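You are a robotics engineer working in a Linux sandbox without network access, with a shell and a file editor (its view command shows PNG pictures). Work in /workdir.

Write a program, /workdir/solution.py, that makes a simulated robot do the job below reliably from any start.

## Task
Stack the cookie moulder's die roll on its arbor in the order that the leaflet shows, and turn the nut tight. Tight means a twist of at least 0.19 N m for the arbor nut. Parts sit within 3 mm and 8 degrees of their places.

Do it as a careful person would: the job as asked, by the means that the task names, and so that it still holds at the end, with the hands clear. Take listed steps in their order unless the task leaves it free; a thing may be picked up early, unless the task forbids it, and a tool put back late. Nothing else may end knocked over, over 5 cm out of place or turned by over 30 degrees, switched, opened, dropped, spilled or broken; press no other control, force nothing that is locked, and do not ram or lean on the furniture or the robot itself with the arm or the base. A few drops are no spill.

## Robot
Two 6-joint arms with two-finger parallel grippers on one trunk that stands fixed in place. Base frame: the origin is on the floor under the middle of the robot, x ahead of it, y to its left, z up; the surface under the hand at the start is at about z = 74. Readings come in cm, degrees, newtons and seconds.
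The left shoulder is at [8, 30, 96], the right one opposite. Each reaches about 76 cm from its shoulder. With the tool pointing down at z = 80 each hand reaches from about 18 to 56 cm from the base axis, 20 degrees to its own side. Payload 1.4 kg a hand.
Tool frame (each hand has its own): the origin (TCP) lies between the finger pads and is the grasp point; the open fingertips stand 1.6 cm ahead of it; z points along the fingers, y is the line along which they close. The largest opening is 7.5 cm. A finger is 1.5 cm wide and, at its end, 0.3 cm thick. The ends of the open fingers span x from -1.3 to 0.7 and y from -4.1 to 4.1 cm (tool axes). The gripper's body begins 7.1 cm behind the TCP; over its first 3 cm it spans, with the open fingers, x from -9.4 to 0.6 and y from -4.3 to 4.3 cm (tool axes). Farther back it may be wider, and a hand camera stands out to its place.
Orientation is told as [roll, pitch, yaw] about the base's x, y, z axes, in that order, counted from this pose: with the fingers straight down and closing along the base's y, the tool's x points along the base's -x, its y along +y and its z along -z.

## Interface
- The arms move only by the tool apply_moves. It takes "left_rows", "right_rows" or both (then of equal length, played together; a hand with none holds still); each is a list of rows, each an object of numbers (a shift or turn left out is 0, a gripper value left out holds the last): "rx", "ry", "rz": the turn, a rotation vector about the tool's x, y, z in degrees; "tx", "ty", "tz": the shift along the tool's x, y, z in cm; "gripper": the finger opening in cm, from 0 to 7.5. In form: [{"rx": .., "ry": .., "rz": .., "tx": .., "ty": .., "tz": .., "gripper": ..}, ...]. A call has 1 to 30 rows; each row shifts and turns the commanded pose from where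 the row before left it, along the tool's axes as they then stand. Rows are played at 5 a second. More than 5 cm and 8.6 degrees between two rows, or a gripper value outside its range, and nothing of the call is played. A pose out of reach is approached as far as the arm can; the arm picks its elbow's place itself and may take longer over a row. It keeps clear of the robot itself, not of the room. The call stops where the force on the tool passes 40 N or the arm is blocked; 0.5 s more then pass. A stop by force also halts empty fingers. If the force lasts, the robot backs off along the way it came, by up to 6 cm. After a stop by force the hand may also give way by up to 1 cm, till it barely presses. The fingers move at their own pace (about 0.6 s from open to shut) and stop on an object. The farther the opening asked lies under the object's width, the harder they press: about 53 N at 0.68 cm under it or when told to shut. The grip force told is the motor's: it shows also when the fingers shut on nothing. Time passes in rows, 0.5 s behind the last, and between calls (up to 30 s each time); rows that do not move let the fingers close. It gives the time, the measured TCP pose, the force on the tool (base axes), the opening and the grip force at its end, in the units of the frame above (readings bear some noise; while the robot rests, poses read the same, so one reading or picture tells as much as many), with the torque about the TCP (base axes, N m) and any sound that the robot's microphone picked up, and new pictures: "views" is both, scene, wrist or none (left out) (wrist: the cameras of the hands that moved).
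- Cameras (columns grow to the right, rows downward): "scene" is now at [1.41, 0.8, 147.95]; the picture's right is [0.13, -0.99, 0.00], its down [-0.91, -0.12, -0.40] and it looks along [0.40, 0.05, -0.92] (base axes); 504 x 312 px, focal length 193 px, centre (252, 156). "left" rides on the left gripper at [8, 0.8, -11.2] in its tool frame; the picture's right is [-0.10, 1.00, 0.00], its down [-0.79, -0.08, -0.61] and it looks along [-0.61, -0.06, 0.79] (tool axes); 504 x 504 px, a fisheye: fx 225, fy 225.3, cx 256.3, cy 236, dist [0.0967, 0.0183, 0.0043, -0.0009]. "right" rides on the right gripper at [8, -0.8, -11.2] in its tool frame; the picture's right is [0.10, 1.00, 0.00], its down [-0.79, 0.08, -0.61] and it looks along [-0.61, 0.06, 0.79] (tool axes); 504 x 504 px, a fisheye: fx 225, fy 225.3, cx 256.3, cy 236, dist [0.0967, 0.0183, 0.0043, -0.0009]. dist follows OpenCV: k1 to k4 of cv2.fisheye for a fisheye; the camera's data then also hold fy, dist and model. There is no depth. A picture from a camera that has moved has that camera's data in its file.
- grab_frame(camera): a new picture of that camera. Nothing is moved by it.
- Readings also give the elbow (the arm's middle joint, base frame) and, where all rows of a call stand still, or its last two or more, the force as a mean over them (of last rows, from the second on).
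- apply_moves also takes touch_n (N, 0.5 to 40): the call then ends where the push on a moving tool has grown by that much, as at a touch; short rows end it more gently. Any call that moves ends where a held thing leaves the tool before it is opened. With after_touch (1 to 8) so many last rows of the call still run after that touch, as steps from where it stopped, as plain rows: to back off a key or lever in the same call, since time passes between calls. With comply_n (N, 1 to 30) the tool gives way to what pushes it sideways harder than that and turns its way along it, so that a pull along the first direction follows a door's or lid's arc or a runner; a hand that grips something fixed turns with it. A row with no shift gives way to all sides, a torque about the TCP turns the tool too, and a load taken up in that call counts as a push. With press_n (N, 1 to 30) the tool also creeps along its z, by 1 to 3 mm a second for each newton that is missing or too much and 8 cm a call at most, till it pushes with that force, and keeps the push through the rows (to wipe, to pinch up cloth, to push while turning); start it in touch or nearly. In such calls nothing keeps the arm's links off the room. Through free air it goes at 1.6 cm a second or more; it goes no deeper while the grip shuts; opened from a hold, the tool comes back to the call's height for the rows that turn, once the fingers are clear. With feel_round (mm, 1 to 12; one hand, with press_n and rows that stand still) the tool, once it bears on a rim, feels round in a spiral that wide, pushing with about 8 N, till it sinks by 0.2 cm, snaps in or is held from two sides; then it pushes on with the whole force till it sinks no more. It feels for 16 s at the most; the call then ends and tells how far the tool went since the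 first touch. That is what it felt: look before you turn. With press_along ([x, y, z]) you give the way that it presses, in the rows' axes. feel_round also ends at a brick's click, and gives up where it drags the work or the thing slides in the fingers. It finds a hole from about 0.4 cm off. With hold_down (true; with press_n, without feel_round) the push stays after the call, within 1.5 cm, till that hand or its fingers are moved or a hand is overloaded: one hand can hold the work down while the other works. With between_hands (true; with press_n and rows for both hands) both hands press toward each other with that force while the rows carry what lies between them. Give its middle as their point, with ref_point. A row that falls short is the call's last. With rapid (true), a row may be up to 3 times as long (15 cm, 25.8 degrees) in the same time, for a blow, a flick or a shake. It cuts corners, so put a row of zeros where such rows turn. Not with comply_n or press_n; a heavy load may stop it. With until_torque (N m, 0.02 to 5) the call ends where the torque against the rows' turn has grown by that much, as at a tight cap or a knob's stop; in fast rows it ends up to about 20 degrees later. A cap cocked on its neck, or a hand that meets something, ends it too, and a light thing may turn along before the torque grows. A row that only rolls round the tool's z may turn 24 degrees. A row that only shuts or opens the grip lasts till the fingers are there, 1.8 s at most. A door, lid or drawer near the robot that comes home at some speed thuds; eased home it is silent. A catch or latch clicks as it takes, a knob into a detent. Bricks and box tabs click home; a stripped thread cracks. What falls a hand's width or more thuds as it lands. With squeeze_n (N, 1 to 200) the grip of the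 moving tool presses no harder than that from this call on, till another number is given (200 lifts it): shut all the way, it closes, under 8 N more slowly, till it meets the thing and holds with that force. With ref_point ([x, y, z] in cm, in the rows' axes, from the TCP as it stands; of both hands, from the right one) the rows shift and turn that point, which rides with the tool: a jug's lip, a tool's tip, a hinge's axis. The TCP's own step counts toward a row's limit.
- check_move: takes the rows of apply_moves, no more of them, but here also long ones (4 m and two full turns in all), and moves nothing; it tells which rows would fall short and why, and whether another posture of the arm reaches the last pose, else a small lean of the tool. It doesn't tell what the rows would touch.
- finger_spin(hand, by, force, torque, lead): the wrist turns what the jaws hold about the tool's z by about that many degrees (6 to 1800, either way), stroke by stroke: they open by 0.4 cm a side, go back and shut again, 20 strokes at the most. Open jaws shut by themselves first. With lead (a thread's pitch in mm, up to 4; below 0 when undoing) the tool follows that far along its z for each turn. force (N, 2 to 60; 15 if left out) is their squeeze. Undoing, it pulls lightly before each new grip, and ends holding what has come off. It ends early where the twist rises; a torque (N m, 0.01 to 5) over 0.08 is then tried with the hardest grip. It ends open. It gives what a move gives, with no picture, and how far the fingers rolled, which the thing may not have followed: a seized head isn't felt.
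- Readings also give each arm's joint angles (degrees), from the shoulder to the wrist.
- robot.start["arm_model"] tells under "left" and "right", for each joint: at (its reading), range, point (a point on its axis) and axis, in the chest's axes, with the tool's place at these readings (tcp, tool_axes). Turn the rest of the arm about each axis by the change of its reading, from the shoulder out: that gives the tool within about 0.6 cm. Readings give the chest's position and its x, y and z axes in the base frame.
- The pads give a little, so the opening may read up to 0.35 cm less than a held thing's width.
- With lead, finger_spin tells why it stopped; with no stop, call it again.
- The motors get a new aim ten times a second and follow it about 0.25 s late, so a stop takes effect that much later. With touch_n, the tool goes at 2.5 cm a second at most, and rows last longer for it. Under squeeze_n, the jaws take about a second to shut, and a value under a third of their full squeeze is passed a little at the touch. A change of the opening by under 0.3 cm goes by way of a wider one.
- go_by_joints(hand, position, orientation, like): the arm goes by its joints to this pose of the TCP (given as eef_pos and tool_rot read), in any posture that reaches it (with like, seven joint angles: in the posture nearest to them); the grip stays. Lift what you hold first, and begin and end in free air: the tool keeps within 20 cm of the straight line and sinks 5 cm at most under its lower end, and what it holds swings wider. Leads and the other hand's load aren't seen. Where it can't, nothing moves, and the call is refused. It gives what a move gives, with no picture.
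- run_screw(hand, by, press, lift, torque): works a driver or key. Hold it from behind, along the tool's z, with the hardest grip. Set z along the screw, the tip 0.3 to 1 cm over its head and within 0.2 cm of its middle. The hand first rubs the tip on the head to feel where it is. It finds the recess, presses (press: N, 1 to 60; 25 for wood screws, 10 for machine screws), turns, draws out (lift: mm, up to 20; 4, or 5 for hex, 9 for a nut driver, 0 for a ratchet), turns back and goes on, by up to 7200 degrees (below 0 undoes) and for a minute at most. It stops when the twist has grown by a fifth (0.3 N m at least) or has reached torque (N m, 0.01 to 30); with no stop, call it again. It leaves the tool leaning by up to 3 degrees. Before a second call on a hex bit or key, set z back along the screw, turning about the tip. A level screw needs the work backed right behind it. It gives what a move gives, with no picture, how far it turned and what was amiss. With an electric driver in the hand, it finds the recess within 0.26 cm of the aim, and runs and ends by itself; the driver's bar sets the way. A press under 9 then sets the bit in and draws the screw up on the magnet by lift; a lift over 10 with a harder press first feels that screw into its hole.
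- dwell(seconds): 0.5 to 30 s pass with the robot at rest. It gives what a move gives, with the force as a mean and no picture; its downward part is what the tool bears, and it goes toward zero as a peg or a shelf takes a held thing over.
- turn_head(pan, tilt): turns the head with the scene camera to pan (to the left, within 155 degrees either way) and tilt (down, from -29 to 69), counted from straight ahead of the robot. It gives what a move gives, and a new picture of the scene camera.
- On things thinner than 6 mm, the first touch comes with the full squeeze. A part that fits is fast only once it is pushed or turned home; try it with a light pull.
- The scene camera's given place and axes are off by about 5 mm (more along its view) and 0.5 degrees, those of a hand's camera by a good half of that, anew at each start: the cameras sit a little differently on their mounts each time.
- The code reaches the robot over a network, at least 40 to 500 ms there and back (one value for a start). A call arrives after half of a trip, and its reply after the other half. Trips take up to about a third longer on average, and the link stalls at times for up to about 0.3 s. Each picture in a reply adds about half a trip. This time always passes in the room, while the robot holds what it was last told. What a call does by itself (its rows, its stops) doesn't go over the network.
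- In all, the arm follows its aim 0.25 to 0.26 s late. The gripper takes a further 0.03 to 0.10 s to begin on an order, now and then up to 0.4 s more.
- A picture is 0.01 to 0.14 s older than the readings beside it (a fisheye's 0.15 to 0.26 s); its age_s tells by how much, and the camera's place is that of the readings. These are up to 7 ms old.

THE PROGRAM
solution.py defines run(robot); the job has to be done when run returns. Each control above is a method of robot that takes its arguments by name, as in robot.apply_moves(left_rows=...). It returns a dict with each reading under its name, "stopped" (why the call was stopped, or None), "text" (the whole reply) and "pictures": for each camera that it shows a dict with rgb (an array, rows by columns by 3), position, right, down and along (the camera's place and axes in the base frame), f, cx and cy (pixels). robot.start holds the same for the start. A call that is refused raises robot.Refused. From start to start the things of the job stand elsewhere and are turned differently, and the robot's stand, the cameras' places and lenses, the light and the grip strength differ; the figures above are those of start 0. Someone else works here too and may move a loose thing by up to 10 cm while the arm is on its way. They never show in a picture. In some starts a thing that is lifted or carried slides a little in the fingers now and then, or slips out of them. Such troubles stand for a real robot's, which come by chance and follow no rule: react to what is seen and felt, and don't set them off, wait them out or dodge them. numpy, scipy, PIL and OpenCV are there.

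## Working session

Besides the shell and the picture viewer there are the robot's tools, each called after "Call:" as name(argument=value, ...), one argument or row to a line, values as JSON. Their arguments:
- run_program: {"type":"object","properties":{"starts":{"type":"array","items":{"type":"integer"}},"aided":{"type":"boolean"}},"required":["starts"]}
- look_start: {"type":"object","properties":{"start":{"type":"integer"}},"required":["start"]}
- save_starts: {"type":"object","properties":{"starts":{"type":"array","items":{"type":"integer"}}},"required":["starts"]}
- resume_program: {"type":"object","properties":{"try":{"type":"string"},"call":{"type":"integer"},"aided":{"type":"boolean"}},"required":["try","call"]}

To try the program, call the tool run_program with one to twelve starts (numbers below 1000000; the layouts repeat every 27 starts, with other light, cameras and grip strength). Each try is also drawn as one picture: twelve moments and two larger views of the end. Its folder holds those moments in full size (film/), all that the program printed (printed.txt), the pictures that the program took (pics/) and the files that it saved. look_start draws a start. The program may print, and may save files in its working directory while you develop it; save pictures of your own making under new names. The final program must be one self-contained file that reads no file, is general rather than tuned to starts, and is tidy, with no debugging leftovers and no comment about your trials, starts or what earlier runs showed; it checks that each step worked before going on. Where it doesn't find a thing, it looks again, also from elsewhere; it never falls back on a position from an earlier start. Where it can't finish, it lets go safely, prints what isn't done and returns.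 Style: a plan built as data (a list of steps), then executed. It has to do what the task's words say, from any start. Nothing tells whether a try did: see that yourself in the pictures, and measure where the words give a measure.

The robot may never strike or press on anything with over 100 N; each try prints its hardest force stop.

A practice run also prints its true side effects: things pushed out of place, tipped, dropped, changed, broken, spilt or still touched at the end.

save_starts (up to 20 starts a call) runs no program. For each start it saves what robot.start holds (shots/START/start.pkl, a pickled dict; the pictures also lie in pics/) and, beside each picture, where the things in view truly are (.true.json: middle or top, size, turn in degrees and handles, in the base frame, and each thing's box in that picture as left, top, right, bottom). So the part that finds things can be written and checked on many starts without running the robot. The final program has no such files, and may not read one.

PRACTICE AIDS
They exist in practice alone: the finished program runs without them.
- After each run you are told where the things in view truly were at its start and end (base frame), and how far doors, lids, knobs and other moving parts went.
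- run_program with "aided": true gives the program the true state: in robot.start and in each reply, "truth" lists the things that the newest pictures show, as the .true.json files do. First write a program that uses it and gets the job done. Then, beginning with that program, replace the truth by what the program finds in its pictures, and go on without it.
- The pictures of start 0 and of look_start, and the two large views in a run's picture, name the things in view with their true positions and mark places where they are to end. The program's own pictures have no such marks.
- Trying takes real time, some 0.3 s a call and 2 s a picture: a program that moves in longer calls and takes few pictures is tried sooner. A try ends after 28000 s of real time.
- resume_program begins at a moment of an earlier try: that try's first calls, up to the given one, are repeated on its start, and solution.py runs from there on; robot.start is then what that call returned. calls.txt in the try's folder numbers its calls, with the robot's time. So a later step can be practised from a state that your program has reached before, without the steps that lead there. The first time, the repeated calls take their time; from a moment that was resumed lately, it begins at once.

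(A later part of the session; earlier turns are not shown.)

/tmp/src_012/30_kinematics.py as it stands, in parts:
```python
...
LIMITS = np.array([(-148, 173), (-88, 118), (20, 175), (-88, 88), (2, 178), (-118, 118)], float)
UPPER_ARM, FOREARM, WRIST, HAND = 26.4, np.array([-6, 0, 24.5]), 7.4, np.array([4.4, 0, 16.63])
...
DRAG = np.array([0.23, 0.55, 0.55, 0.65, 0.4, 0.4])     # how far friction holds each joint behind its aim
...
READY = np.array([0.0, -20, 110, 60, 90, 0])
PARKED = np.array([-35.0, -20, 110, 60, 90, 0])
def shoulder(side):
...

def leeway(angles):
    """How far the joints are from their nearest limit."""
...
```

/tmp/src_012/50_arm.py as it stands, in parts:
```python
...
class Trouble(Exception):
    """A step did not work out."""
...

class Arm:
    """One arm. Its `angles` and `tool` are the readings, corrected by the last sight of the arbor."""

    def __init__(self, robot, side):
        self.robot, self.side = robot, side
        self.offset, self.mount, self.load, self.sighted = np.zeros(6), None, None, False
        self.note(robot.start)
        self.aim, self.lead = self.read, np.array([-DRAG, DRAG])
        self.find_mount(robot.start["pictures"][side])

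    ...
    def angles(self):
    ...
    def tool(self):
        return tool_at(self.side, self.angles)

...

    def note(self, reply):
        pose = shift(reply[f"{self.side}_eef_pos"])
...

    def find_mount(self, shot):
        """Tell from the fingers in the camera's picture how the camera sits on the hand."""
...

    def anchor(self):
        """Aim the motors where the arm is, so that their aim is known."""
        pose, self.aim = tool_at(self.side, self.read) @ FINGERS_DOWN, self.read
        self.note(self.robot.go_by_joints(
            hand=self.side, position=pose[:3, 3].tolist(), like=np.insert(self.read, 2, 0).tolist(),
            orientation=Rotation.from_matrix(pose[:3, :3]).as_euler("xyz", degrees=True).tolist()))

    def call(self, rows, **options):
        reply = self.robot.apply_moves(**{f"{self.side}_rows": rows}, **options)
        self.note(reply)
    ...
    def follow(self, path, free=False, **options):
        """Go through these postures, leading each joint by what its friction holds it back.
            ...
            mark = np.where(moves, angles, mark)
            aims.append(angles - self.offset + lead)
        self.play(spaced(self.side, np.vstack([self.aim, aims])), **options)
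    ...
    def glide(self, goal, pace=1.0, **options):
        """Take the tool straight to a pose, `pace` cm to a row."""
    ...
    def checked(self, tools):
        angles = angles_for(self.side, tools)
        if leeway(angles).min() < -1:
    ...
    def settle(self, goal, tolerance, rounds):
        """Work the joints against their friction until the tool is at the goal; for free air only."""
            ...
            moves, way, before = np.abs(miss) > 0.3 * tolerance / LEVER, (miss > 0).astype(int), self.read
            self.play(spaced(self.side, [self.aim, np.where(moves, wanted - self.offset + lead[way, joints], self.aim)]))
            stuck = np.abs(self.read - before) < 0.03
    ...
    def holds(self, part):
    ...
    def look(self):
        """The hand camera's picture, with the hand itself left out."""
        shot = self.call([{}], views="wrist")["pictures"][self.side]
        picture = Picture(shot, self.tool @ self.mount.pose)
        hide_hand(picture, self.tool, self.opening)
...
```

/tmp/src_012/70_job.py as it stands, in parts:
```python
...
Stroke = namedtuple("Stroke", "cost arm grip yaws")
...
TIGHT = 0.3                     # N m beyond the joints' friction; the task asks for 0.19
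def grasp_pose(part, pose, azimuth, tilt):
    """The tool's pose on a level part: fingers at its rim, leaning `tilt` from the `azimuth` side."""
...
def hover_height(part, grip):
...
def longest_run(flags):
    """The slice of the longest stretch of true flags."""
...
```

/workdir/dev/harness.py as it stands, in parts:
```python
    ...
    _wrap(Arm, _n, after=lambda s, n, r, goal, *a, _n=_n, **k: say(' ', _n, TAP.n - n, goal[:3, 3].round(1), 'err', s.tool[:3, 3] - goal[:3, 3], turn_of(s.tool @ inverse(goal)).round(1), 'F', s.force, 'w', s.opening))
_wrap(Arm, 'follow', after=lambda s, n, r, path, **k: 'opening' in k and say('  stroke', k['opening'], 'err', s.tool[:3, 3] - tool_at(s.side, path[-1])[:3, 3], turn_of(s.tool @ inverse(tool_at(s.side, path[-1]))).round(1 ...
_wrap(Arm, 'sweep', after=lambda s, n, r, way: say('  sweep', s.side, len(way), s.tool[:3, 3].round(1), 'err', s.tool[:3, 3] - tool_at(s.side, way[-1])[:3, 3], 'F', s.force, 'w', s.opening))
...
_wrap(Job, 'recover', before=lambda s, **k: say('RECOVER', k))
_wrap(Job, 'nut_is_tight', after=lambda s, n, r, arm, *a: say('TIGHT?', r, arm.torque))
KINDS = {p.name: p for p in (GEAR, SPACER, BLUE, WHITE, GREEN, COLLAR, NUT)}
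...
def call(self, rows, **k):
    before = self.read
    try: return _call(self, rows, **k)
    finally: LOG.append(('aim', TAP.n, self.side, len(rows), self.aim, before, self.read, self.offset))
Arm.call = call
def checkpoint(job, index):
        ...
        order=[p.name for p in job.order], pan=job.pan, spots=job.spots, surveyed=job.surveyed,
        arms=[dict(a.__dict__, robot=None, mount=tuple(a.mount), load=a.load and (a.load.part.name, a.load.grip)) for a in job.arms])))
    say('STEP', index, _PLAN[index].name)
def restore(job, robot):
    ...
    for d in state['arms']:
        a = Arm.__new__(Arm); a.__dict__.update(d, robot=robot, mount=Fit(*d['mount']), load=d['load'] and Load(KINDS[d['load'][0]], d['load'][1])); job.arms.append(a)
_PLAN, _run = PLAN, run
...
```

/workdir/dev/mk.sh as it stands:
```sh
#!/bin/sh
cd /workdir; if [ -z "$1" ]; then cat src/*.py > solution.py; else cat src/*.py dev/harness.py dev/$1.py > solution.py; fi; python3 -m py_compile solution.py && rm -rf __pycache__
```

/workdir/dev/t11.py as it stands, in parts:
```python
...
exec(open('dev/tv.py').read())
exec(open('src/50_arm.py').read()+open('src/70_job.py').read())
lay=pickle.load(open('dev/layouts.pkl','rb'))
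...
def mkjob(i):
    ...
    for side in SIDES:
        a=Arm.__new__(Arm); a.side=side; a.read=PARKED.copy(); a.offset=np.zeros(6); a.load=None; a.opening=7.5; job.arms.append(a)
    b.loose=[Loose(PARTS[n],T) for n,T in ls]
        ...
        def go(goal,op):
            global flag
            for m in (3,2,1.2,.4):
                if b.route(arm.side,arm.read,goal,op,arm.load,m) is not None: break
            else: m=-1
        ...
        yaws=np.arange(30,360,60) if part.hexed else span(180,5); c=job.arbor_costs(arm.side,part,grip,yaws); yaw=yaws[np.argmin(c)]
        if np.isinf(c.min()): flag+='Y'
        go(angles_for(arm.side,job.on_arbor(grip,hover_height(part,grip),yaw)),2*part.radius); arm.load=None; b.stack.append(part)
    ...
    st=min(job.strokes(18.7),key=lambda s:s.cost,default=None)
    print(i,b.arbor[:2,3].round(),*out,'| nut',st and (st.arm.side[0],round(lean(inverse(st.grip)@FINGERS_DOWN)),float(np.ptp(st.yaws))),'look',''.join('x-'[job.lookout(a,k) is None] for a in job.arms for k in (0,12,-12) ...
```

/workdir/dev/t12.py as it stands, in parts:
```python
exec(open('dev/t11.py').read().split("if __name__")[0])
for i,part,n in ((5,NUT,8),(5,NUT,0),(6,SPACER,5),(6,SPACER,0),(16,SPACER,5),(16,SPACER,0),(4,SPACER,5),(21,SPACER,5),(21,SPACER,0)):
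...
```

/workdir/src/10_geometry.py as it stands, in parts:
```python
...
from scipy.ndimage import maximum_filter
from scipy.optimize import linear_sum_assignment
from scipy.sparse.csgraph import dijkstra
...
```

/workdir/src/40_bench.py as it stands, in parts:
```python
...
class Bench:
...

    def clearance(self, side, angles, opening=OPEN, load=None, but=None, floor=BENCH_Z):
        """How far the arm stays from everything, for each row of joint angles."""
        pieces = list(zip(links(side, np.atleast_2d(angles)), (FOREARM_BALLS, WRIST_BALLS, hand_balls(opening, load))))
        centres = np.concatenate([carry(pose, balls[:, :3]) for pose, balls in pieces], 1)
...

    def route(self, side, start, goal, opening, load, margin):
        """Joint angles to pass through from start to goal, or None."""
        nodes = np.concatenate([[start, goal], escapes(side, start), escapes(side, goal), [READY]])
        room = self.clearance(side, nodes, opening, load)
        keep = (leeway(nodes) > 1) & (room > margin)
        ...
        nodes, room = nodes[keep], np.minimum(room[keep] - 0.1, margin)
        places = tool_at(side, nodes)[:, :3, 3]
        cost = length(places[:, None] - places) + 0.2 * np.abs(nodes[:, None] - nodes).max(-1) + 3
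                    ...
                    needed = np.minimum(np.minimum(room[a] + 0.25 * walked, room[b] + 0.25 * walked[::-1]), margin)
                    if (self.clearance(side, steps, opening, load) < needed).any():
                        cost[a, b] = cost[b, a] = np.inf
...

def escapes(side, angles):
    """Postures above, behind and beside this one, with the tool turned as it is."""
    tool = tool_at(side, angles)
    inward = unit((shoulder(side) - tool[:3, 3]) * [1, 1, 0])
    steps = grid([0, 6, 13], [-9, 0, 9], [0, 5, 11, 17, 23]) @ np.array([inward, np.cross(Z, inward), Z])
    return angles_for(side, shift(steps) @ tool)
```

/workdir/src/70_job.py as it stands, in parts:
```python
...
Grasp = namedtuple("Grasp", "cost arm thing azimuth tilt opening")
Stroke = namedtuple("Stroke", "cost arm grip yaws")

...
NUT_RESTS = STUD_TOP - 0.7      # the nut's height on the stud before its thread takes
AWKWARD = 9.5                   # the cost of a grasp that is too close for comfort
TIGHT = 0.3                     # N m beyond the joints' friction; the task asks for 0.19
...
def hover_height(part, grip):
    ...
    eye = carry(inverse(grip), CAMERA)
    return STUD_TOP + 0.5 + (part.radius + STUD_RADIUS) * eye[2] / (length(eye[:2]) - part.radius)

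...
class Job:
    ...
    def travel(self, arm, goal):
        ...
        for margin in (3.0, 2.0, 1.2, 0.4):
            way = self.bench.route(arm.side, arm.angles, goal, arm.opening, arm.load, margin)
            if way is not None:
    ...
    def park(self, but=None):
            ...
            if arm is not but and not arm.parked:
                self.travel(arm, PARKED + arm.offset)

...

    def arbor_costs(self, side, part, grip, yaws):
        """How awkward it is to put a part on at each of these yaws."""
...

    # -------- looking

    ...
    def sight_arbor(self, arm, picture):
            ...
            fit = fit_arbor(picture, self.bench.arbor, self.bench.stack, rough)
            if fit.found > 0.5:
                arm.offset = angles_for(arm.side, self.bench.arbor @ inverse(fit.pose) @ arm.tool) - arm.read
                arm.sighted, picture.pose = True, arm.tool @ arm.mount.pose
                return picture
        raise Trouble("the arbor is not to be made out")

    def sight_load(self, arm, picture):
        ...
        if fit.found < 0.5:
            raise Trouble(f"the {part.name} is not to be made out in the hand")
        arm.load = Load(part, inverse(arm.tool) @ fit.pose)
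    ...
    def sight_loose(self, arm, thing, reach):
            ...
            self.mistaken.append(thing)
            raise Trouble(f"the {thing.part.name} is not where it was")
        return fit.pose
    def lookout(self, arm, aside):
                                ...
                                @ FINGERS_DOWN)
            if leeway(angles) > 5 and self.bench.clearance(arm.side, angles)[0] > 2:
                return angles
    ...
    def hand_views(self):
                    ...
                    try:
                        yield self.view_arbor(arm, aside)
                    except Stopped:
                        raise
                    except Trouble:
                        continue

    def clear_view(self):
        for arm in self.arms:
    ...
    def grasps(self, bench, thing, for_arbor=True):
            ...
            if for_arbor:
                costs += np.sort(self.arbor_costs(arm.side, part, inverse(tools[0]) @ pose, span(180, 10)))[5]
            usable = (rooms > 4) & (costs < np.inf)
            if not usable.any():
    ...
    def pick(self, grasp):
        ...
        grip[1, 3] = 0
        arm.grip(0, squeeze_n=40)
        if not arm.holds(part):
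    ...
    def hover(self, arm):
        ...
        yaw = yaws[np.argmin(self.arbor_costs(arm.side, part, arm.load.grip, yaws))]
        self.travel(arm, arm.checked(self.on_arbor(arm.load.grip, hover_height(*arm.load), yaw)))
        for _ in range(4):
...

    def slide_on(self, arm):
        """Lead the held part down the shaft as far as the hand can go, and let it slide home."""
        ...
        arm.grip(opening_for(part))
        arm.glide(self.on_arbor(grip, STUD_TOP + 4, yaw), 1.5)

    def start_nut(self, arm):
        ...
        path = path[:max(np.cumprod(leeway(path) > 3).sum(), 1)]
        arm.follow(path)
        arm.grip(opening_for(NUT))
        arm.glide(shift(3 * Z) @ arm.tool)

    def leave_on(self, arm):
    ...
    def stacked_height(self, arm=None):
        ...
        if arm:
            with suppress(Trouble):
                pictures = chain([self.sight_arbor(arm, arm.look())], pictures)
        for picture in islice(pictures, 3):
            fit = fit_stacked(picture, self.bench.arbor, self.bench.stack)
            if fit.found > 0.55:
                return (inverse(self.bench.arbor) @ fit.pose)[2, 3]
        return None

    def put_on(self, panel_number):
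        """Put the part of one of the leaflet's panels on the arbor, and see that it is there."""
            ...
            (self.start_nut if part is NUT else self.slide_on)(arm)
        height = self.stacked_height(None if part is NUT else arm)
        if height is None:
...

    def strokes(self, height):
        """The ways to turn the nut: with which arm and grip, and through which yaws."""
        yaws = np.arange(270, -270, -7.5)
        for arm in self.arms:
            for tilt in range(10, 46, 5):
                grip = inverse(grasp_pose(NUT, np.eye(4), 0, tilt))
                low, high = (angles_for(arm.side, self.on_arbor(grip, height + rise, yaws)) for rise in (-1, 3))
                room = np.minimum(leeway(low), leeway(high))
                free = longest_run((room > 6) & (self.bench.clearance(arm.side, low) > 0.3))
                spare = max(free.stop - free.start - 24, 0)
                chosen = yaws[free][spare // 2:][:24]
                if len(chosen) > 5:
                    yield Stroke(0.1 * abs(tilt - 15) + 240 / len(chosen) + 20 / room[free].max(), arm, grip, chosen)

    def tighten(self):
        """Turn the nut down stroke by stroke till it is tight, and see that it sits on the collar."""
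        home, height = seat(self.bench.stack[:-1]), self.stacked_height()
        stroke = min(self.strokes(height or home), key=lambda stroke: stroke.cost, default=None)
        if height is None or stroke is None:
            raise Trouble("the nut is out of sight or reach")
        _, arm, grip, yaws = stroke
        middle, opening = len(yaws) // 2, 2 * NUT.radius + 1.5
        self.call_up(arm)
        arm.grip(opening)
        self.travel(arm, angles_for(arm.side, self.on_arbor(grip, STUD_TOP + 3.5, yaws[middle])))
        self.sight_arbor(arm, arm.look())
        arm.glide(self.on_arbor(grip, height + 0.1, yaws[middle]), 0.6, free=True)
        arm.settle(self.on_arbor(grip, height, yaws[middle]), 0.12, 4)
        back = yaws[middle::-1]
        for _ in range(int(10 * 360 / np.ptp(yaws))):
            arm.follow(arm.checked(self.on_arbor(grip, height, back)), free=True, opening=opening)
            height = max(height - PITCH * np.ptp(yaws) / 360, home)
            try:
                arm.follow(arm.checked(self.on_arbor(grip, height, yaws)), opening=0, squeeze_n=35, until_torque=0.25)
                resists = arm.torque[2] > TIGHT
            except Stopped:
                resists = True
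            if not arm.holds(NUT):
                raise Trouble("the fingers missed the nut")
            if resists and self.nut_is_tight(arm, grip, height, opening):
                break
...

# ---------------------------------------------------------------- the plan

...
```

View /workdir/v/a.png

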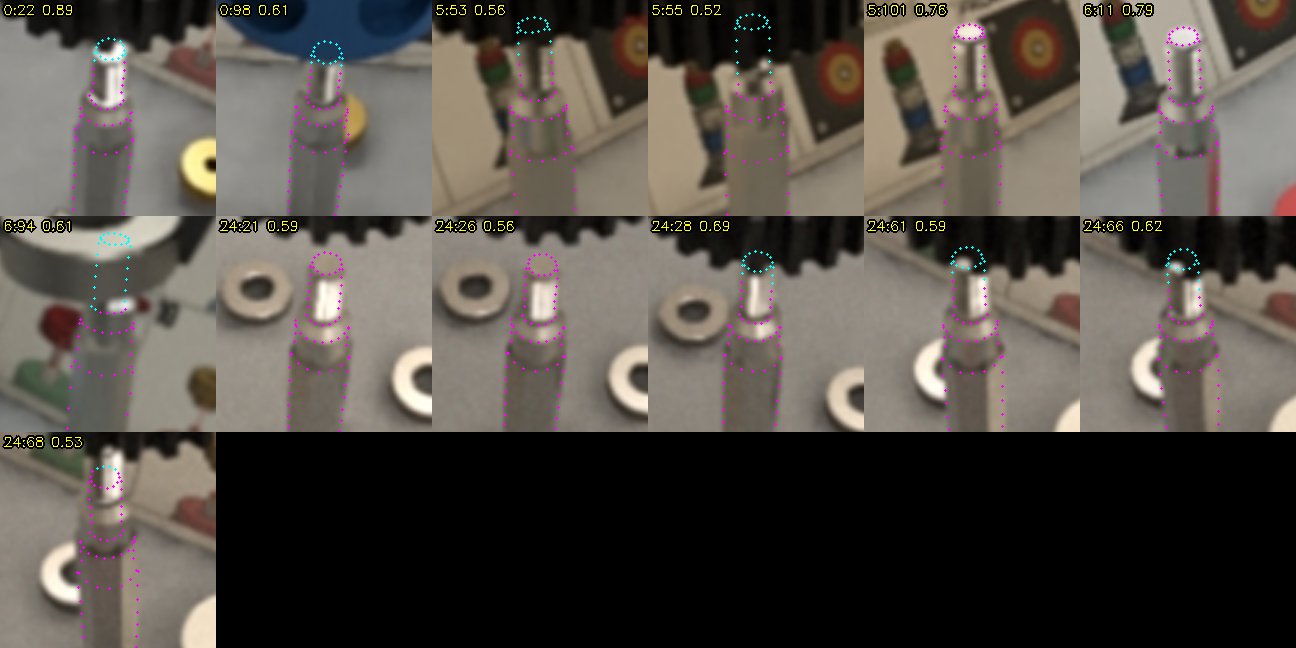

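```bash
cd /workdir && python3 - <<'E'
def edit(p,pairs):
    s=open(p).read()
    for a,b in pairs:
        assert s.count(a)>=1,(p,a)
        s=s.replace(a,b)
    open(p,'w').write(s)
def block(p,start,end,new):
    s=open(p).read(); a=s.index(start); b=s.index(end,a) if end else len(s); open(p,'w').write(s[:a]+new+s[b:])
edit('src/10_geometry.py',[("import linear_sum_assignment","import least_squares, linear_sum_assignment")])
block('src/30_kinematics.py','def leeway',None,'''def stretch(bend):
    """How far the wrist is from the shoulder at this angle of the elbow."""
    return length(UPPER_ARM * Z + turn(np.asarray(bend, float)[..., None] * Y)[..., :3, :3] @ FOREARM)


def leeway(angles):
    """How far the joints are from their nearest limit; a cm of reach that is left counts as 4 degrees."""
    limits = np.minimum(angles - LIMITS[:, 0], LIMITS[:, 1] - angles).min(-1)
    return np.minimum(limits, 4 * (stretch(LIMITS[2, 0]) - stretch(angles[..., 2])))
''')
edit('src/40_bench.py',[("def clearance(self, side,","def clearance(self, arm,"),("links(side, np.atleast_2d(angles))","arm.links(np.atleast_2d(angles))"),
 ('''    def route(self, side, start, goal, opening, load, margin):
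        """Joint angles to pass through from start to goal, or None."""
        nodes = np.concatenate([[start, goal], escapes(side, start), escapes(side, goal), [READY]])
        room = self.clearance(side, nodes, opening, load)''','''    def route(self, arm, goal, margin):
        """Joint angles for the arm to pass through on its way to the goal, or None."""
        nodes = np.concatenate([[arm.angles, goal], escapes(arm, arm.angles), escapes(arm, goal), [READY]])
        room = self.clearance(arm, nodes, arm.opening, arm.load)'''),
 ("places = tool_at(side, nodes)","places = arm.tool_at(nodes)"),("self.clearance(side, steps, opening, load)","self.clearance(arm, steps, arm.opening, arm.load)"),
 ("def escapes(side, angles):","def escapes(arm, angles):"),("tool = tool_at(side, angles)","tool = arm.tool_at(angles)"),("shoulder(side) - tool","shoulder(arm.side) - tool"),
 ("return angles_for(side, shift(steps) @ tool)","return arm.angles_for(shift(steps) @ tool)")])
block('src/50_arm.py','class Arm:','    def note','''class Unseen(Trouble):
    """A thing is not to be made out in a picture."""


class Arm:
    """One arm. Its `angles` are the readings; its poses are put right by the last sight of the arbor."""

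    def __init__(self, robot, side):
        self.robot, self.side, self.load = robot, side, None
        self.offset, self.nudge, self.sighted = np.zeros(6), np.zeros(3), False
        self.note(robot.start)
        self.aim, self.lead = self.angles, np.array([-DRAG, DRAG])
        picture = Picture(robot.start["pictures"][side])
        self.mount = inverse(fit_fingers(picture, self.tool, self.opening).pose) @ picture.pose

    @property
    def tool(self):
        return self.tool_at(self.angles)

    @property
    def parked(self):
        return np.abs(self.angles - PARKED).max() < 12

    def links(self, angles):
        return [shift(self.nudge) @ pose for pose in links(self.side, angles + self.offset)]

    def tool_at(self, angles):
        return self.links(angles)[-1]

    def angles_for(self, tool):
        return angles_for(self.side, shift(-self.nudge) @ tool) - self.offset

    def correct(self, tool):
        """Put the readings right so that they give this pose, by the least errors of the joints and a shift."""
        def misses(offset):
            pose = tool_at(self.side, self.angles + offset)
            return np.r_[offset / 2, (pose[:3, 3] - tool[:3, 3]) / 0.9, turn_of(inverse(tool) @ pose) / 0.02]

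        self.offset, self.sighted = least_squares(misses, np.zeros(6)).x, True
        self.nudge = tool[:3, 3] - tool_at(self.side, self.angles + self.offset)[:3, 3]

''')
block('src/50_arm.py','    def find_mount','    def call','''    def anchor(self):
        """Aim the motors where the arm is, so that their aim is known."""
        pose, self.aim = tool_at(self.side, self.angles) @ FINGERS_DOWN, self.angles
        with suppress(self.robot.Refused):
            self.note(self.robot.go_by_joints(
                hand=self.side, position=pose[:3, 3].tolist(), like=np.insert(self.angles, 2, 0).tolist(),
                orientation=Rotation.from_matrix(pose[:3, :3]).as_euler("xyz", degrees=True).tolist()))

''')
edit('src/50_arm.py',[("self.read","self.angles"),("angles - self.offset + lead)","angles + lead)"),("wanted - self.offset + lead","wanted + lead"),
 ("angles = angles_for(self.side, tools)","angles = self.angles_for(tools)"),("self.mount.pose","self.mount")])
edit('src/70_job.py',[("self.bench.route(arm.side, arm.angles, goal, arm.opening, arm.load, margin)","self.bench.route(arm, goal, margin)"),
 ("PARKED + arm.offset","PARKED"),("angles_for(arm.side, ","arm.angles_for("),("clearance(arm.side, ","clearance(arm, "),("arbor_costs(arm.side, ","arbor_costs(arm, "),
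 ("STUD_TOP + 0.5 + (part.radius","STUD_TOP + 0.9 + (part.radius")])
block('src/70_job.py','    def arbor_costs','    # -------- looking','''    def arbor_costs(self, arm, part, grip, yaws):
        """How awkward it is to put a part on at each of these yaws."""
        hover, low = (arm.angles_for(self.on_arbor(grip, height, yaws))
                      for height in (hover_height(part, grip), STUD_TOP - 6))
        return 0.02 * np.abs(hover[:, 5]) + 20 / np.maximum(np.minimum(leeway(hover), leeway(low)), 0.1)

''')
edit('src/70_job.py',[('''            if fit.found > 0.5:
                arm.offset = arm.angles_for(self.bench.arbor @ inverse(fit.pose) @ arm.tool) - arm.read
                arm.sighted, picture.pose = True, arm.tool @ arm.mount.pose
                return picture
        raise Trouble("the arbor''','''            if fit.found > 0.55:
                arm.correct(self.bench.arbor @ inverse(fit.pose) @ arm.tool)
                picture.pose = arm.tool @ arm.mount
                return picture
        raise Unseen("the arbor'''),
 ('raise Trouble(f"the {part.name} is not to be made out in the hand")','raise Unseen(f"the {part.name} is not to be made out in the hand")'),
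 ('raise Trouble(f"the {thing.part.name} is not where it was")','raise Unseen(f"the {thing.part.name} is not where it was")'),
 ('''                    try:
                        yield self.view_arbor(arm, aside)
                    except Stopped:
                        raise
                    except Trouble:
                        continue
''','''                    with suppress(Unseen):
                        yield self.view_arbor(arm, aside)
'''),
 ("usable = (rooms > 4) & (costs < np.inf)","usable = (rooms > 4) & (costs < 15)"),
 ("            with suppress(Trouble):\n                pictures","            with suppress(Unseen):\n                pictures"),
 ("self.stacked_height(None if part is NUT else arm)","self.stacked_height(arm)"),
 ("        arm.glide(self.on_arbor(grip, STUD_TOP + 4, yaw), 1.5)","        arm.glide(self.on_arbor(grip, hover_height(part, grip), yaw), 1.5)"),
 ("        arm.glide(shift(3 * Z) @ arm.tool)\n","        arm.follow(path[::-1])\n        arm.glide(self.on_arbor(grip, hover_height(NUT, grip), yaw))\n"),
 ("arm.follow(path)\n","arm.follow(path)\n")])
block('src/70_job.py','        self.travel(arm, arm.checked(self.on_arbor(arm.load.grip, hover_height','    def slide_on','''        for aside in (0, 3.5, -3.5):
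            def goal():
                return self.on_arbor(arm.load.grip, hover_height(*arm.load), yaw) @ shift(aside * Y)

            with suppress(Unseen):
                for _ in range(3):
                    self.travel(arm, arm.checked(goal()))
                    picture = arm.look()
                    self.sight_load(arm, picture)
                    self.sight_arbor(arm, picture)
                    away = inverse(goal()) @ arm.tool
                    if length(away[:3, 3]) < 0.9 and length(turn_of(away)) < 2.5:
                        return yaw
        raise Trouble(f"the {part.name} cannot be lined up with the stud")

''')
block('src/70_job.py','    def strokes','# ---------------------------------------------------------------- the plan','''    def strokes(self, height):
        """The ways to turn the nut: with which arm and grip, and between which yaws."""
        yaws = np.arange(270, -270, -7.5)
        for arm, tilt in product(self.arms, range(10, 46, 5)):
            grip = inverse(grasp_pose(NUT, np.eye(4), 0, tilt))
            low, high = (arm.angles_for(self.on_arbor(grip, height + rise, yaws)) for rise in (-1, 3))
            room = np.minimum(leeway(low), leeway(high))
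            free = longest_run((room > 4) & (self.bench.clearance(arm, low) > 0.3))
            spare = max(free.stop - free.start - 24, 0)
            chosen = yaws[free][spare // 2:][:24]
            if len(chosen) > 5:
                yield Stroke(0.1 * abs(tilt - 15) + 240 / len(chosen) + 20 / room[free].max(), arm, grip, *chosen[[0, -1]])

    def swing(self, stroke, height, yaw, **options):
        """Turn the hand about the arbor to this yaw."""
        _, arm, grip, first, last = stroke
        middle = (first + last) / 2
        now = middle + wrap(heading(self.held_at(arm, grip)[:2, 0]) - middle)
        yaws = np.linspace(now, yaw, int(abs(yaw - now) / 7.8) + 2)[1:]
        arm.follow(arm.checked(self.on_arbor(grip, height, yaws)), **options)

    def tighten(self):
        """Turn the nut down stroke by stroke till it is tight, and see that it sits on the collar."""
        home, height = seat(self.bench.stack[:-1]), self.stacked_height()
        stroke = min(self.strokes(height or home), key=lambda stroke: stroke.cost, default=None)
        if height is None or stroke is None:
            raise Trouble("the nut is out of sight or reach")
        _, arm, grip, first, last = stroke
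        middle = (first + last) / 2
        self.call_up(arm)
        arm.grip(NUT_OPENING)
        self.travel(arm, arm.checked(self.on_arbor(grip, height + 3, middle)))
        self.sight_arbor(arm, arm.look())
        arm.glide(self.on_arbor(grip, height + 0.1, middle), 0.6, free=True)
        arm.settle(self.on_arbor(grip, height, middle), 0.12, 4)
        for _ in range(int(11 * 360 / (first - last))):
            self.swing(stroke, height, first, free=True, opening=NUT_OPENING)
            height = max(height - PITCH * (first - last) / 360, home)
            try:
                self.swing(stroke, height, last, opening=0, squeeze_n=SQUEEZE, until_torque=0.25)
                may_be_tight = height == home
            except Stopped:
                may_be_tight = True
            if not arm.holds(NUT):
                raise Trouble("the fingers missed the nut")
            if may_be_tight and all(self.nut_twist(stroke, height) > TIGHT for _ in range(2)):
                break
        else:
            raise Trouble("the nut does not come tight")
        arm.grip(NUT_OPENING)
        arm.glide(self.on_arbor(grip, height + 3, middle))
        height = self.stacked_height(arm)
        if height is None or height > home + 0.3:
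            raise Trouble("the nut does not sit on the collar")

    def nut_twist(self, stroke, height):
        """The most that the nut resists some short turns, beyond the twist of such a turn with open fingers."""
        arm, middle, twists = stroke.arm, (stroke.first + stroke.last) / 2, []
        self.swing(stroke, height, middle + 18, free=True, opening=NUT_OPENING)
        self.swing(stroke, height, middle + 12)
        idle = arm.torque[2]
        arm.grip(0, squeeze_n=SQUEEZE)
        for ahead in (6, 0, -6, -12):
            self.swing(stroke, height, middle + ahead)
            twists.append(arm.torque[2] - idle)
        return max(twists)

    # -------- when a step goes wrong

    def recover(self, keep_hold):
        """Free the hand that was at work, keeping a held part only if `keep_hold`, and look anew."""
        self.surveyed = False
        for arm in self.arms:
            if arm.parked and not arm.load:
                continue
            arm.anchor()
            if arm.load:
                place = self.held_at(arm, arm.load.grip)[:3, 3]
                over_arbor = length(place[:2]) < 3
                if arm.holds(arm.load.part):
                    if over_arbor:
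                        arm.glide(shift(max(STUD_TOP + 1.5 - place[2], 0) * Z) @ arm.tool, 0.7)
                    if not keep_hold:
                        self.set_down(arm)
                    continue
                if over_arbor:
                    self.leave_on(arm)
                arm.load = None
            arm.grip(max(arm.opening + 1.5, NUT_OPENING))


''')
edit('src/70_job.py',[('"cost arm grip yaws"','"cost arm grip first last"'),("squeeze_n=40)","squeeze_n=SQUEEZE)"),
 ("AWKWARD = 9.5 ","NUT_OPENING = 2 * NUT.radius + 1.5\nSQUEEZE = 40                    # N; the fingers slip on the nut before its thread is harmed\nAWKWARD = 9.5 ")])
edit('dev/harness.py',[("tool_at(s.side, ","s.tool_at("),("_wrap(Job, 'nut_is_tight', after=lambda s, n, r, arm, *a: say('TIGHT?', r, arm.torque))","_wrap(Job, 'nut_twist', after=lambda s, n, r, *a: say('TWIST', r))\n_wrap(Arm, 'correct', after=lambda s, n, r, *a: say('  corr', s.side, s.offset.round(1), s.nudge.round(1)))"),
 ("before = self.read","before = self.angles"),("before, self.read, self.offset)","before, self.angles, self.offset, self.nudge)"),(" mount=tuple(a.mount),",""),(" mount=Fit(*d['mount']),","")])
edit('dev/t11.py',[("a.read=PARKED.copy(); a.offset=np.zeros(6);","a.angles=PARKED.copy(); a.offset=np.zeros(6); a.nudge=np.zeros(3);"),("o.read","o.angles"),("arm.read","arm.angles"),
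 ("b.route(arm.side,arm.angles,goal,op,arm.load,m)","b.route(arm,goal,m)"),("            global flag\n","            global flag\n            arm.opening=op\n"),("arbor_costs(arm.side,","arbor_costs(arm,"),("np.isinf(c.min())","c.min()>6"),("float(np.ptp(st.yaws))","float(st.first-st.last)")])
E
grep -n "arm.angles_for(facing_way" -A2 src/70_job.py; dev/mk.sh x0; python3 -m pyflakes solution.py 2>/dev/null | head; time python3 dev/t11.py
```

```text
125:            angles = arm.angles_for(facing_way @ shift([-2, aside, 0]) @ turn(-3 * aside * Z) @ turn(-tilt * Y)
126-                                @ FINGERS_DOWN)
127-            if leeway(angles) > 5 and self.bench.clearance(arm, angles)[0] > 2:
0 [ 47. -14.] r20:4 r20:4 r25:4 r20:4 r30:5 r20:4 r40:5 r20:4 r25:7 | nut ('r', 25, 150.0) look x--xxx 11s
1 [47.  1.] l30:5 l30:5 l35:8 l35:5 l30:5 r35:6 r40:5 r35:5 r30:6 | nut ('l', 45, 135.0) look xxxxxx 13s
2 [48.  6.] l30:5 l30:5 l30:5 l30:5 l30:5 r40:6 l30:5 l30:5 l30:4 | nut ('l', 35, 135.0) look xxxxxx 9s
3 [47.  7.] l25:5 l25:4 l30:6 l25:5 l25:5 r40:6 l30:5 l30:4 l25:4 | nut ('l', 30, 135.0) look xxxxxx 10s
4 [47. -3.] [spac 10 now r25:5] r30:5 r30:4 r40:6 r25:5 l40:6 r45:10 r30:5 r40:6 r25:5 | nut ('r', 35, 127.5) look xxxxxx 8s
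5 [53.  0.] [arbo 11 now r35:6] l40:7 l40:6 l40:6 l40:7 l40:7 r40:6 r40:6 r40:6 r45:11 | nut ('l', 45, 97.5) look xxxxxx 10s
6 [53.  0.] [spac 22 now l40:10] l40:7 l40:6 l40:7 r40:6 l40:6 l45:22 l40:7 r40:7 r40:6 | nut ('l', 45, 97.5) look xxxxxx 8s
7 [48. -4.] r30:5 r30:5 r30:5 r30:5 r45:7 r30:6 r40:6 r30:5 r30:5 | nut ('r', 40, 135.0) look xxxxxx 10s
8 [47.  0.] l30:5 l35:5 l35:5 l35:5 l35:6 r35:6 r35:5 r35:5 r35:5 | nut ('l', 45, 127.5) look xxxxxx 8s
9 [47.  6.] l25:4 l30:4 l25:5 l30:5 l30:4 l35:7 l30:5 l30:5 l30:4 | nut ('l', 30, 135.0) look xxxxxx 10s
10 [45.  5.] [arbo 8 now l20:5] [spac 8 now r30:5] l25:5 l25:5 l25:4 l25:4 l30:5 r40:8 l30:5 l30:5 l30:8 | nut ('l', 35, 142.5) look xxxxxx 11s
11 [56. -9.] r40:6 r40:6 r40:6 r40:6 r40:6 r40:7 r40:6 r40:6 r40:6 | nut ('r', 45, 105.0) look ---xxx 8s
12 [47.  1.] l30:5 l35:6 l30:6 r35:5 l35:5 r35:5 l35:5 l30:5 l30:5 | nut ('l', 40, 127.5) look xxxxxx 12s
14 [52.  7.] l40:7 l35:5 l35:6 l35:5 l35:5 l35:5 l35:5 l35:6 l35:5 | nut ('l', 45, 127.5) look xxxx-- 11s
15 [47.  2.] r35:5 r35:5 l35:5 l30:5 l35:5 l35:5 l30:5 l30:5 l35:5 | nut ('l', 35, 127.5) look xxxxxx 11s
16 [53.  6.] [spac 36 now r45:10] [spac 9 now r35:6] l35:6 l35:6 l35:6 r45:9 l40:6 r45:36 l40:6 l35:5 l35:6 | nut ('l', 45, 120.0) look xxxx-- 7s
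17 [47.  7.] l25:5 l25:4 NONE-blu(0) l25:4 l25:5 l25:6 l25:5 l35:6 l25:4 | nut ('l', 30, 135.0) look xxxxxx 6s
18 [47. -4.] l35:6 l35:6 l40:5 r25:5 r30:5 r30:5 r30:5 r30:5 r30:5 | nut ('r', 40, 135.0) look xxxxxx 7s
19 [47. -3.] r35:5 r30:5 r30:5 r30:5 r40:6 r30:7 r40:7 r30:5 r30:4 | nut ('r', 35, 127.5) look xxxxxx 8s
20 [ 44. -30.] r30:5 r20:3 r40:6 r20:4 r20:5 r20:4 r30:5 r20:3 r20:5 | nut ('r', 15, 172.5) look ---xxx 11s
21 [52.  7.] [spac 13 now r45:8] [spac 8 now r20:3] l35:6 l35:5 l35:5 l40:8 l40:6 r45:13 l35:6 l35:6 l35:5 | nut ('l', 45, 127.5) look xxxx-- 5s
22 [47. -3.] r35:6 r30:4 l40:6 l35:6 r35:6 r30:4 r35:5 r30:6 r30:6 | nut ('r', 35, 127.5) look xxxxxx 7s
23 [46. -4.] r25:4 r30:4 r40:7 r25:5 l40:6 r25:5 r35:5 r25:4 r25:4 | nut ('r', 40, 142.5) look xxxxxx 6s
24 [ 44. -28.] [whit 8 now r10:5] r20:3 r20:3 r40:7 r20:3 r15:8 r15:6 r30:4 r20:4 r20:5 | nut ('r', 15, 172.5) look ---xxx 6s
25 [47.  0.] l30:6 l30:5 l35:5 l30:5 r35:6 r35:6 r35:5 r30:6 r35:5 | nut ('l', 40, 127.5) look xxxxxx 6s
26 [52. 11.] l30:5 l30:5 l30:5 l30:5 l35:5 l35:6 NONE-gre(0) l30:5 l30:5 | nut ('l', 45, 135.0) look xxxx-- 6s
real	3m47.585s
user	2m36.345s
sys	0m3.079s
```

Call:
run_program(
  starts=[5,6,24,16],
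)

```text
start 5: the program ran to its end; ended at 778 s after 365 calls; force stops 0; side effects: none; picture: runs/014_start5/film.png
truly, at the start (base frame, cm): drive gear middle [42.3, 0.5, 74.8], turned 145.0 degrees; spacer middle [34.4, -14.2, 74.6], turned 170.0 degrees; blue die ring middle [51.4, 15.9, 75.5], turned 150.0 degrees; spacer middle [43.4, 22.3, 74.6], turned -74.0 degrees; white die ring middle [37.7, 13.7, 75.5], turned 174.0 degrees; spacer middle [57.9, -18.9, 74.6], turned -88.0 degrees; green die ring middle [33.5, 2.3, 75.5], turned 110.0 degrees; end collar middle [44.1, -9.3, 74.7], turned 180.0 degrees; arbor nut middle [59.2, -3.9, 75.0], turned 117.0 degrees; striped cookie middle [37.1, 36.1, 75.9], turned 115.0 degrees; jam cookie middle [43.7, 36.1, 75.8], turned -78.0 degrees; jam cookie middle [49.8, 36.1, 75.8], turned -39.0 degrees; cocoa cookie middle [36.9, 43.1, 75.8], turned -147.0 degrees; cocoa cookie middle [43.6, 43.2, 75.8], turned -169.0 degrees; cocoa cookie middle [50.2, 43.3, 75.8], turned 31.0 degrees; striped cookie middle [56.4, 36.2, 75.9], turned 71.0 degrees
truly, at the end (base frame, cm): drive gear middle [52.0, 1.0, 77.0], turned 150.0 degrees; spacer middle [52.1, 1.0, 78.4], turned -166.0 degrees; blue die ring middle [52.0, 1.0, 80.5], turned 149.0 degrees; spacer middle [52.0, 1.0, 82.6], turned -83.0 degrees; white die ring middle [52.0, 1.0, 84.7], turned 152.0 degrees; spacer middle [52.0, 1.1, 86.8], turned -34.0 degrees; green die ring middle [52.0, 1.0, 88.9], turned 91.0 degrees; end collar middle [52.0, 1.0, 91.1], turned -158.0 degrees; arbor nut middle [52.0, 1.0, 92.9], turned 68.0 degrees; cocoa cookie middle [36.9, 43.1, 75.8], turned -147.0 degrees; cocoa cookie middle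 [36.9, 50.1, 75.8], turned 87.0 degrees; striped cookie middle [37.1, 36.1, 75.9], turned 115.0 degrees; cocoa cookie middle [43.6, 43.2, 75.8], turned -169.0 degrees; jam cookie middle [43.5, 50.2, 75.8], turned 31.0 degrees; jam cookie middle [43.7, 36.1, 75.8], turned -78.0 degrees; stop pin middle [56.0, 58.2, 84.8], turned 180.0 degrees
#243 441s put on the part of panel 9: the end collar is not where it was
#365 778s The die roll is stacked and its nut is tight.

start 6: the program ran to its end; ended at 831 s after 377 calls; force stops 0; side effects: none; picture: runs/014_start6/film.png
truly, at the start (base frame, cm): drive gear middle [32.4, -1.8, 74.8], turned 16.0 degrees; spacer middle [52.5, -17.6, 74.6], turned 152.0 degrees; blue die ring middle [57.3, 17.9, 75.5], turned 64.0 degrees; spacer middle [40.5, -12.8, 74.6], turned -152.0 degrees; white die ring middle [47.9, 26.3, 75.5], turned -83.0 degrees; spacer middle [59.6, 2.8, 74.6], turned -128.0 degrees; green die ring middle [40.5, -0.3, 75.5], turned 180.0 degrees; end collar middle [54.1, -8.7, 74.7], turned -75.0 degrees; arbor nut middle [45.5, 13.9, 75.0], turned -34.0 degrees; striped cookie middle [37.1, 36.1, 75.9], turned 115.0 degrees; jam cookie middle [43.7, 36.1, 75.8], turned -78.0 degrees; jam cookie middle [49.8, 36.1, 75.8], turned -39.0 degrees; cocoa cookie middle [36.9, 43.1, 75.8], turned -147.0 degrees; cocoa cookie middle [43.6, 43.2, 75.8], turned -169.0 degrees; cocoa cookie middle [50.2, 43.3, 75.8], turned 31.0 degrees; striped cookie middle [56.4, 36.2, 75.9], turned 71.0 degrees
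truly, at the end (base frame, cm): drive gear middle [52.0, 1.0, 77.0], turned 30.0 degrees; spacer middle [52.0, 1.0, 86.8], turned 171.0 degrees; blue die ring middle [52.0, 1.0, 80.5], turned 30.0 degrees; white die ring middle [52.0, 1.0, 84.7], turned -88.0 degrees; spacer middle [52.0, 0.9, 82.6], turned -92.0 degrees; green die ring middle [52.0, 1.0, 88.9], turned 151.0 degrees; end collar middle [52.0, 1.0, 91.1], turned -96.0 degrees; arbor nut middle [52.0, 1.0, 92.9], turned -48.0 degrees; cocoa cookie middle [36.9, 43.1, 75.8], turned -147.0 degrees; cocoa cookie middle [36.9, 50.1, 75.8], turned 87.0 degrees; striped cookie middle [37.1, 36.1, 75.9], turned 115.0 degrees; cocoa cookie middle [43.6, 43.2, 75.8], turned -169.0 degrees; jam cookie middle [43.5, 50.2, 75.8], turned 31.0 degrees; jam cookie middle [43.7, 36.1, 75.8], turned -78.0 degrees; stop pin middle [56.0, 58.2, 84.8], turned 180.0 degrees; cocoa cookie middle [50.2, 43.3, 75.8], turned 31.0 degrees
#32 87s put on the part of panel 2: the left arm was stopped: out of reach
#95 203s put on the part of panel 4: the blue die ring is not where it was
#377 831s The die roll is stacked and its nut is tight.

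start 24: the program ran to its end; ended at 669 s after 332 calls; force stops 0; side effects: none; picture: runs/014_start24/film.png
truly, at the start (base frame, cm): drive gear middle [46.0, -9.7, 74.8], turned 44.0 degrees; spacer middle [54.9, -29.6, 74.6], turned 77.0 degrees; blue die ring middle [67.7, -17.3, 75.5], turned -175.0 degrees; spacer middle [54.2, -18.4, 74.6], turned -110.0 degrees; white die ring middle [47.4, -35.9, 75.5], turned -176.0 degrees; spacer middle [36.5, -37.1, 74.6], turned -12.0 degrees; green die ring middle [55.0, -3.1, 75.5], turned -91.0 degrees; end collar middle [29.2, -21.7, 74.7], turned 87.0 degrees; arbor nut middle [38.4, -20.9, 75.0], turned -133.0 degrees; leaflet middle [58.3, -47.2, 87.3], turned -136.0 degrees; cocoa cookie middle [63.7, 11.4, 75.8], turned 168.0 degrees; striped cookie middle [58.8, 6.4, 75.9], turned 70.0 degrees; cocoa cookie middle [68.6, 16.4, 75.8], turned 42.0 degrees; cocoa cookie middle [68.5, 6.8, 75.8], turned 146.0 degrees; jam cookie middle [63.5, 1.7, 75.8], turned -123.0 degrees; jam cookie middle [73.3, 11.8, 75.8], turned -14.0 degrees
truly, at the end (base frame, cm): drive gear middle [44.6, -29.0, 77.0], turned -15.0 degrees; spacer middle [44.5, -29.0, 86.8], turned 42.0 degrees; blue die ring middle [44.5, -29.0, 80.5], turned 165.0 degrees; spacer middle [44.5, -29.0, 82.6], turned -122.0 degrees; white die ring middle [44.5, -29.0, 84.7], turned -135.0 degrees; spacer middle [44.5, -28.9, 78.4], turned 2.0 degrees; green die ring middle [44.5, -29.0, 88.9], turned -135.0 degrees; end collar middle [44.5, -29.0, 91.1], turned 47.0 degrees; arbor nut middle [44.5, -29.0, 92.9], turned -163.0 degrees; leaflet middle [58.3, -47.2, 87.3], turned -136.0 degrees
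#15 32s put on the part of panel 2: the drive gear is not where it was
#238 392s put on the part of panel 9: the right arm was stopped: out of reach
#332 669s The die roll is stacked and its nut is tight.

start 16: the program ran to its end; ended at 852 s after 390 calls; force stops 0; side effects: none; picture: runs/014_start16/film.png
truly, at the start (base frame, cm): drive gear middle [34.1, 7.5, 74.8], turned 153.0 degrees; spacer middle [48.3, -12.3, 74.6], turned 81.0 degrees; blue die ring middle [34.6, 16.6, 75.5], turned 158.0 degrees; spacer middle [60.4, 4.6, 74.6], turned 17.0 degrees; white die ring middle [42.9, 3.0, 75.5], turned -104.0 degrees; spacer middle [58.9, -2.5, 74.6], turned 175.0 degrees; green die ring middle [45.3, 16.9, 75.5], turned 112.0 degrees; end collar middle [40.2, -5.9, 74.7], turned 124.0 degrees; arbor nut middle [56.3, 15.3, 75.0], turned 62.0 degrees; striped cookie middle [37.1, 41.1, 75.9], turned 115.0 degrees; jam cookie middle [43.7, 41.1, 75.8], turned -78.0 degrees; jam cookie middle [49.8, 41.1, 75.8], turned -39.0 degrees; cocoa cookie middle [36.9, 48.1, 75.8], turned -147.0 degrees; cocoa cookie middle [43.6, 48.2, 75.8], turned -169.0 degrees; striped cookie middle [56.4, 41.2, 75.9], turned 71.0 degrees; cocoa cookie middle [50.2, 48.3, 75.8], turned 31.0 degrees
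truly, at the end (base frame, cm): drive gear middle [52.0, 6.0, 77.0], turned -150.0 degrees; blue die ring middle [52.0, 6.0, 80.5], turned 150.0 degrees; white die ring middle [52.0, 6.0, 84.7], turned -90.0 degrees; spacer middle [52.0, 6.0, 86.8], turned -162.0 degrees; green die ring middle [52.0, 6.0, 88.9], turned 90.0 degrees; end collar middle [52.0, 6.1, 91.1], turned 139.0 degrees; arbor nut middle [52.0, 6.0, 92.9], turned 85.0 degrees; cocoa cookie middle [36.9, 48.1, 75.8], turned -147.0 degrees; striped cookie middle [37.1, 41.1, 75.9], turned 115.0 degrees; cocoa cookie middle [36.9, 55.1, 75.8], turned 87.0 degrees; cocoa cookie middle [43.6, 48.2, 75.8], turned -169.0 degrees; jam cookie middle [43.7, 41.1, 75.8], turned -78.0 degrees; jam cookie middle [43.5, 55.2, 75.8], turned 31.0 degrees; jam cookie middle [49.8, 41.1, 75.8], turned -39.0 degrees; cocoa cookie middle [50.2, 48.3, 75.8], turned 31.0 degrees; stop pin middle [56.0, 63.2, 84.8], turned 180.0 degrees
#211 400s put on the part of panel 7: the spacer cannot be lined up with the stud
#220 421s put on the part of panel 7: the spacer cannot be lined up with the stud
#390 852s The die roll is stacked and its nut is tight.
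```

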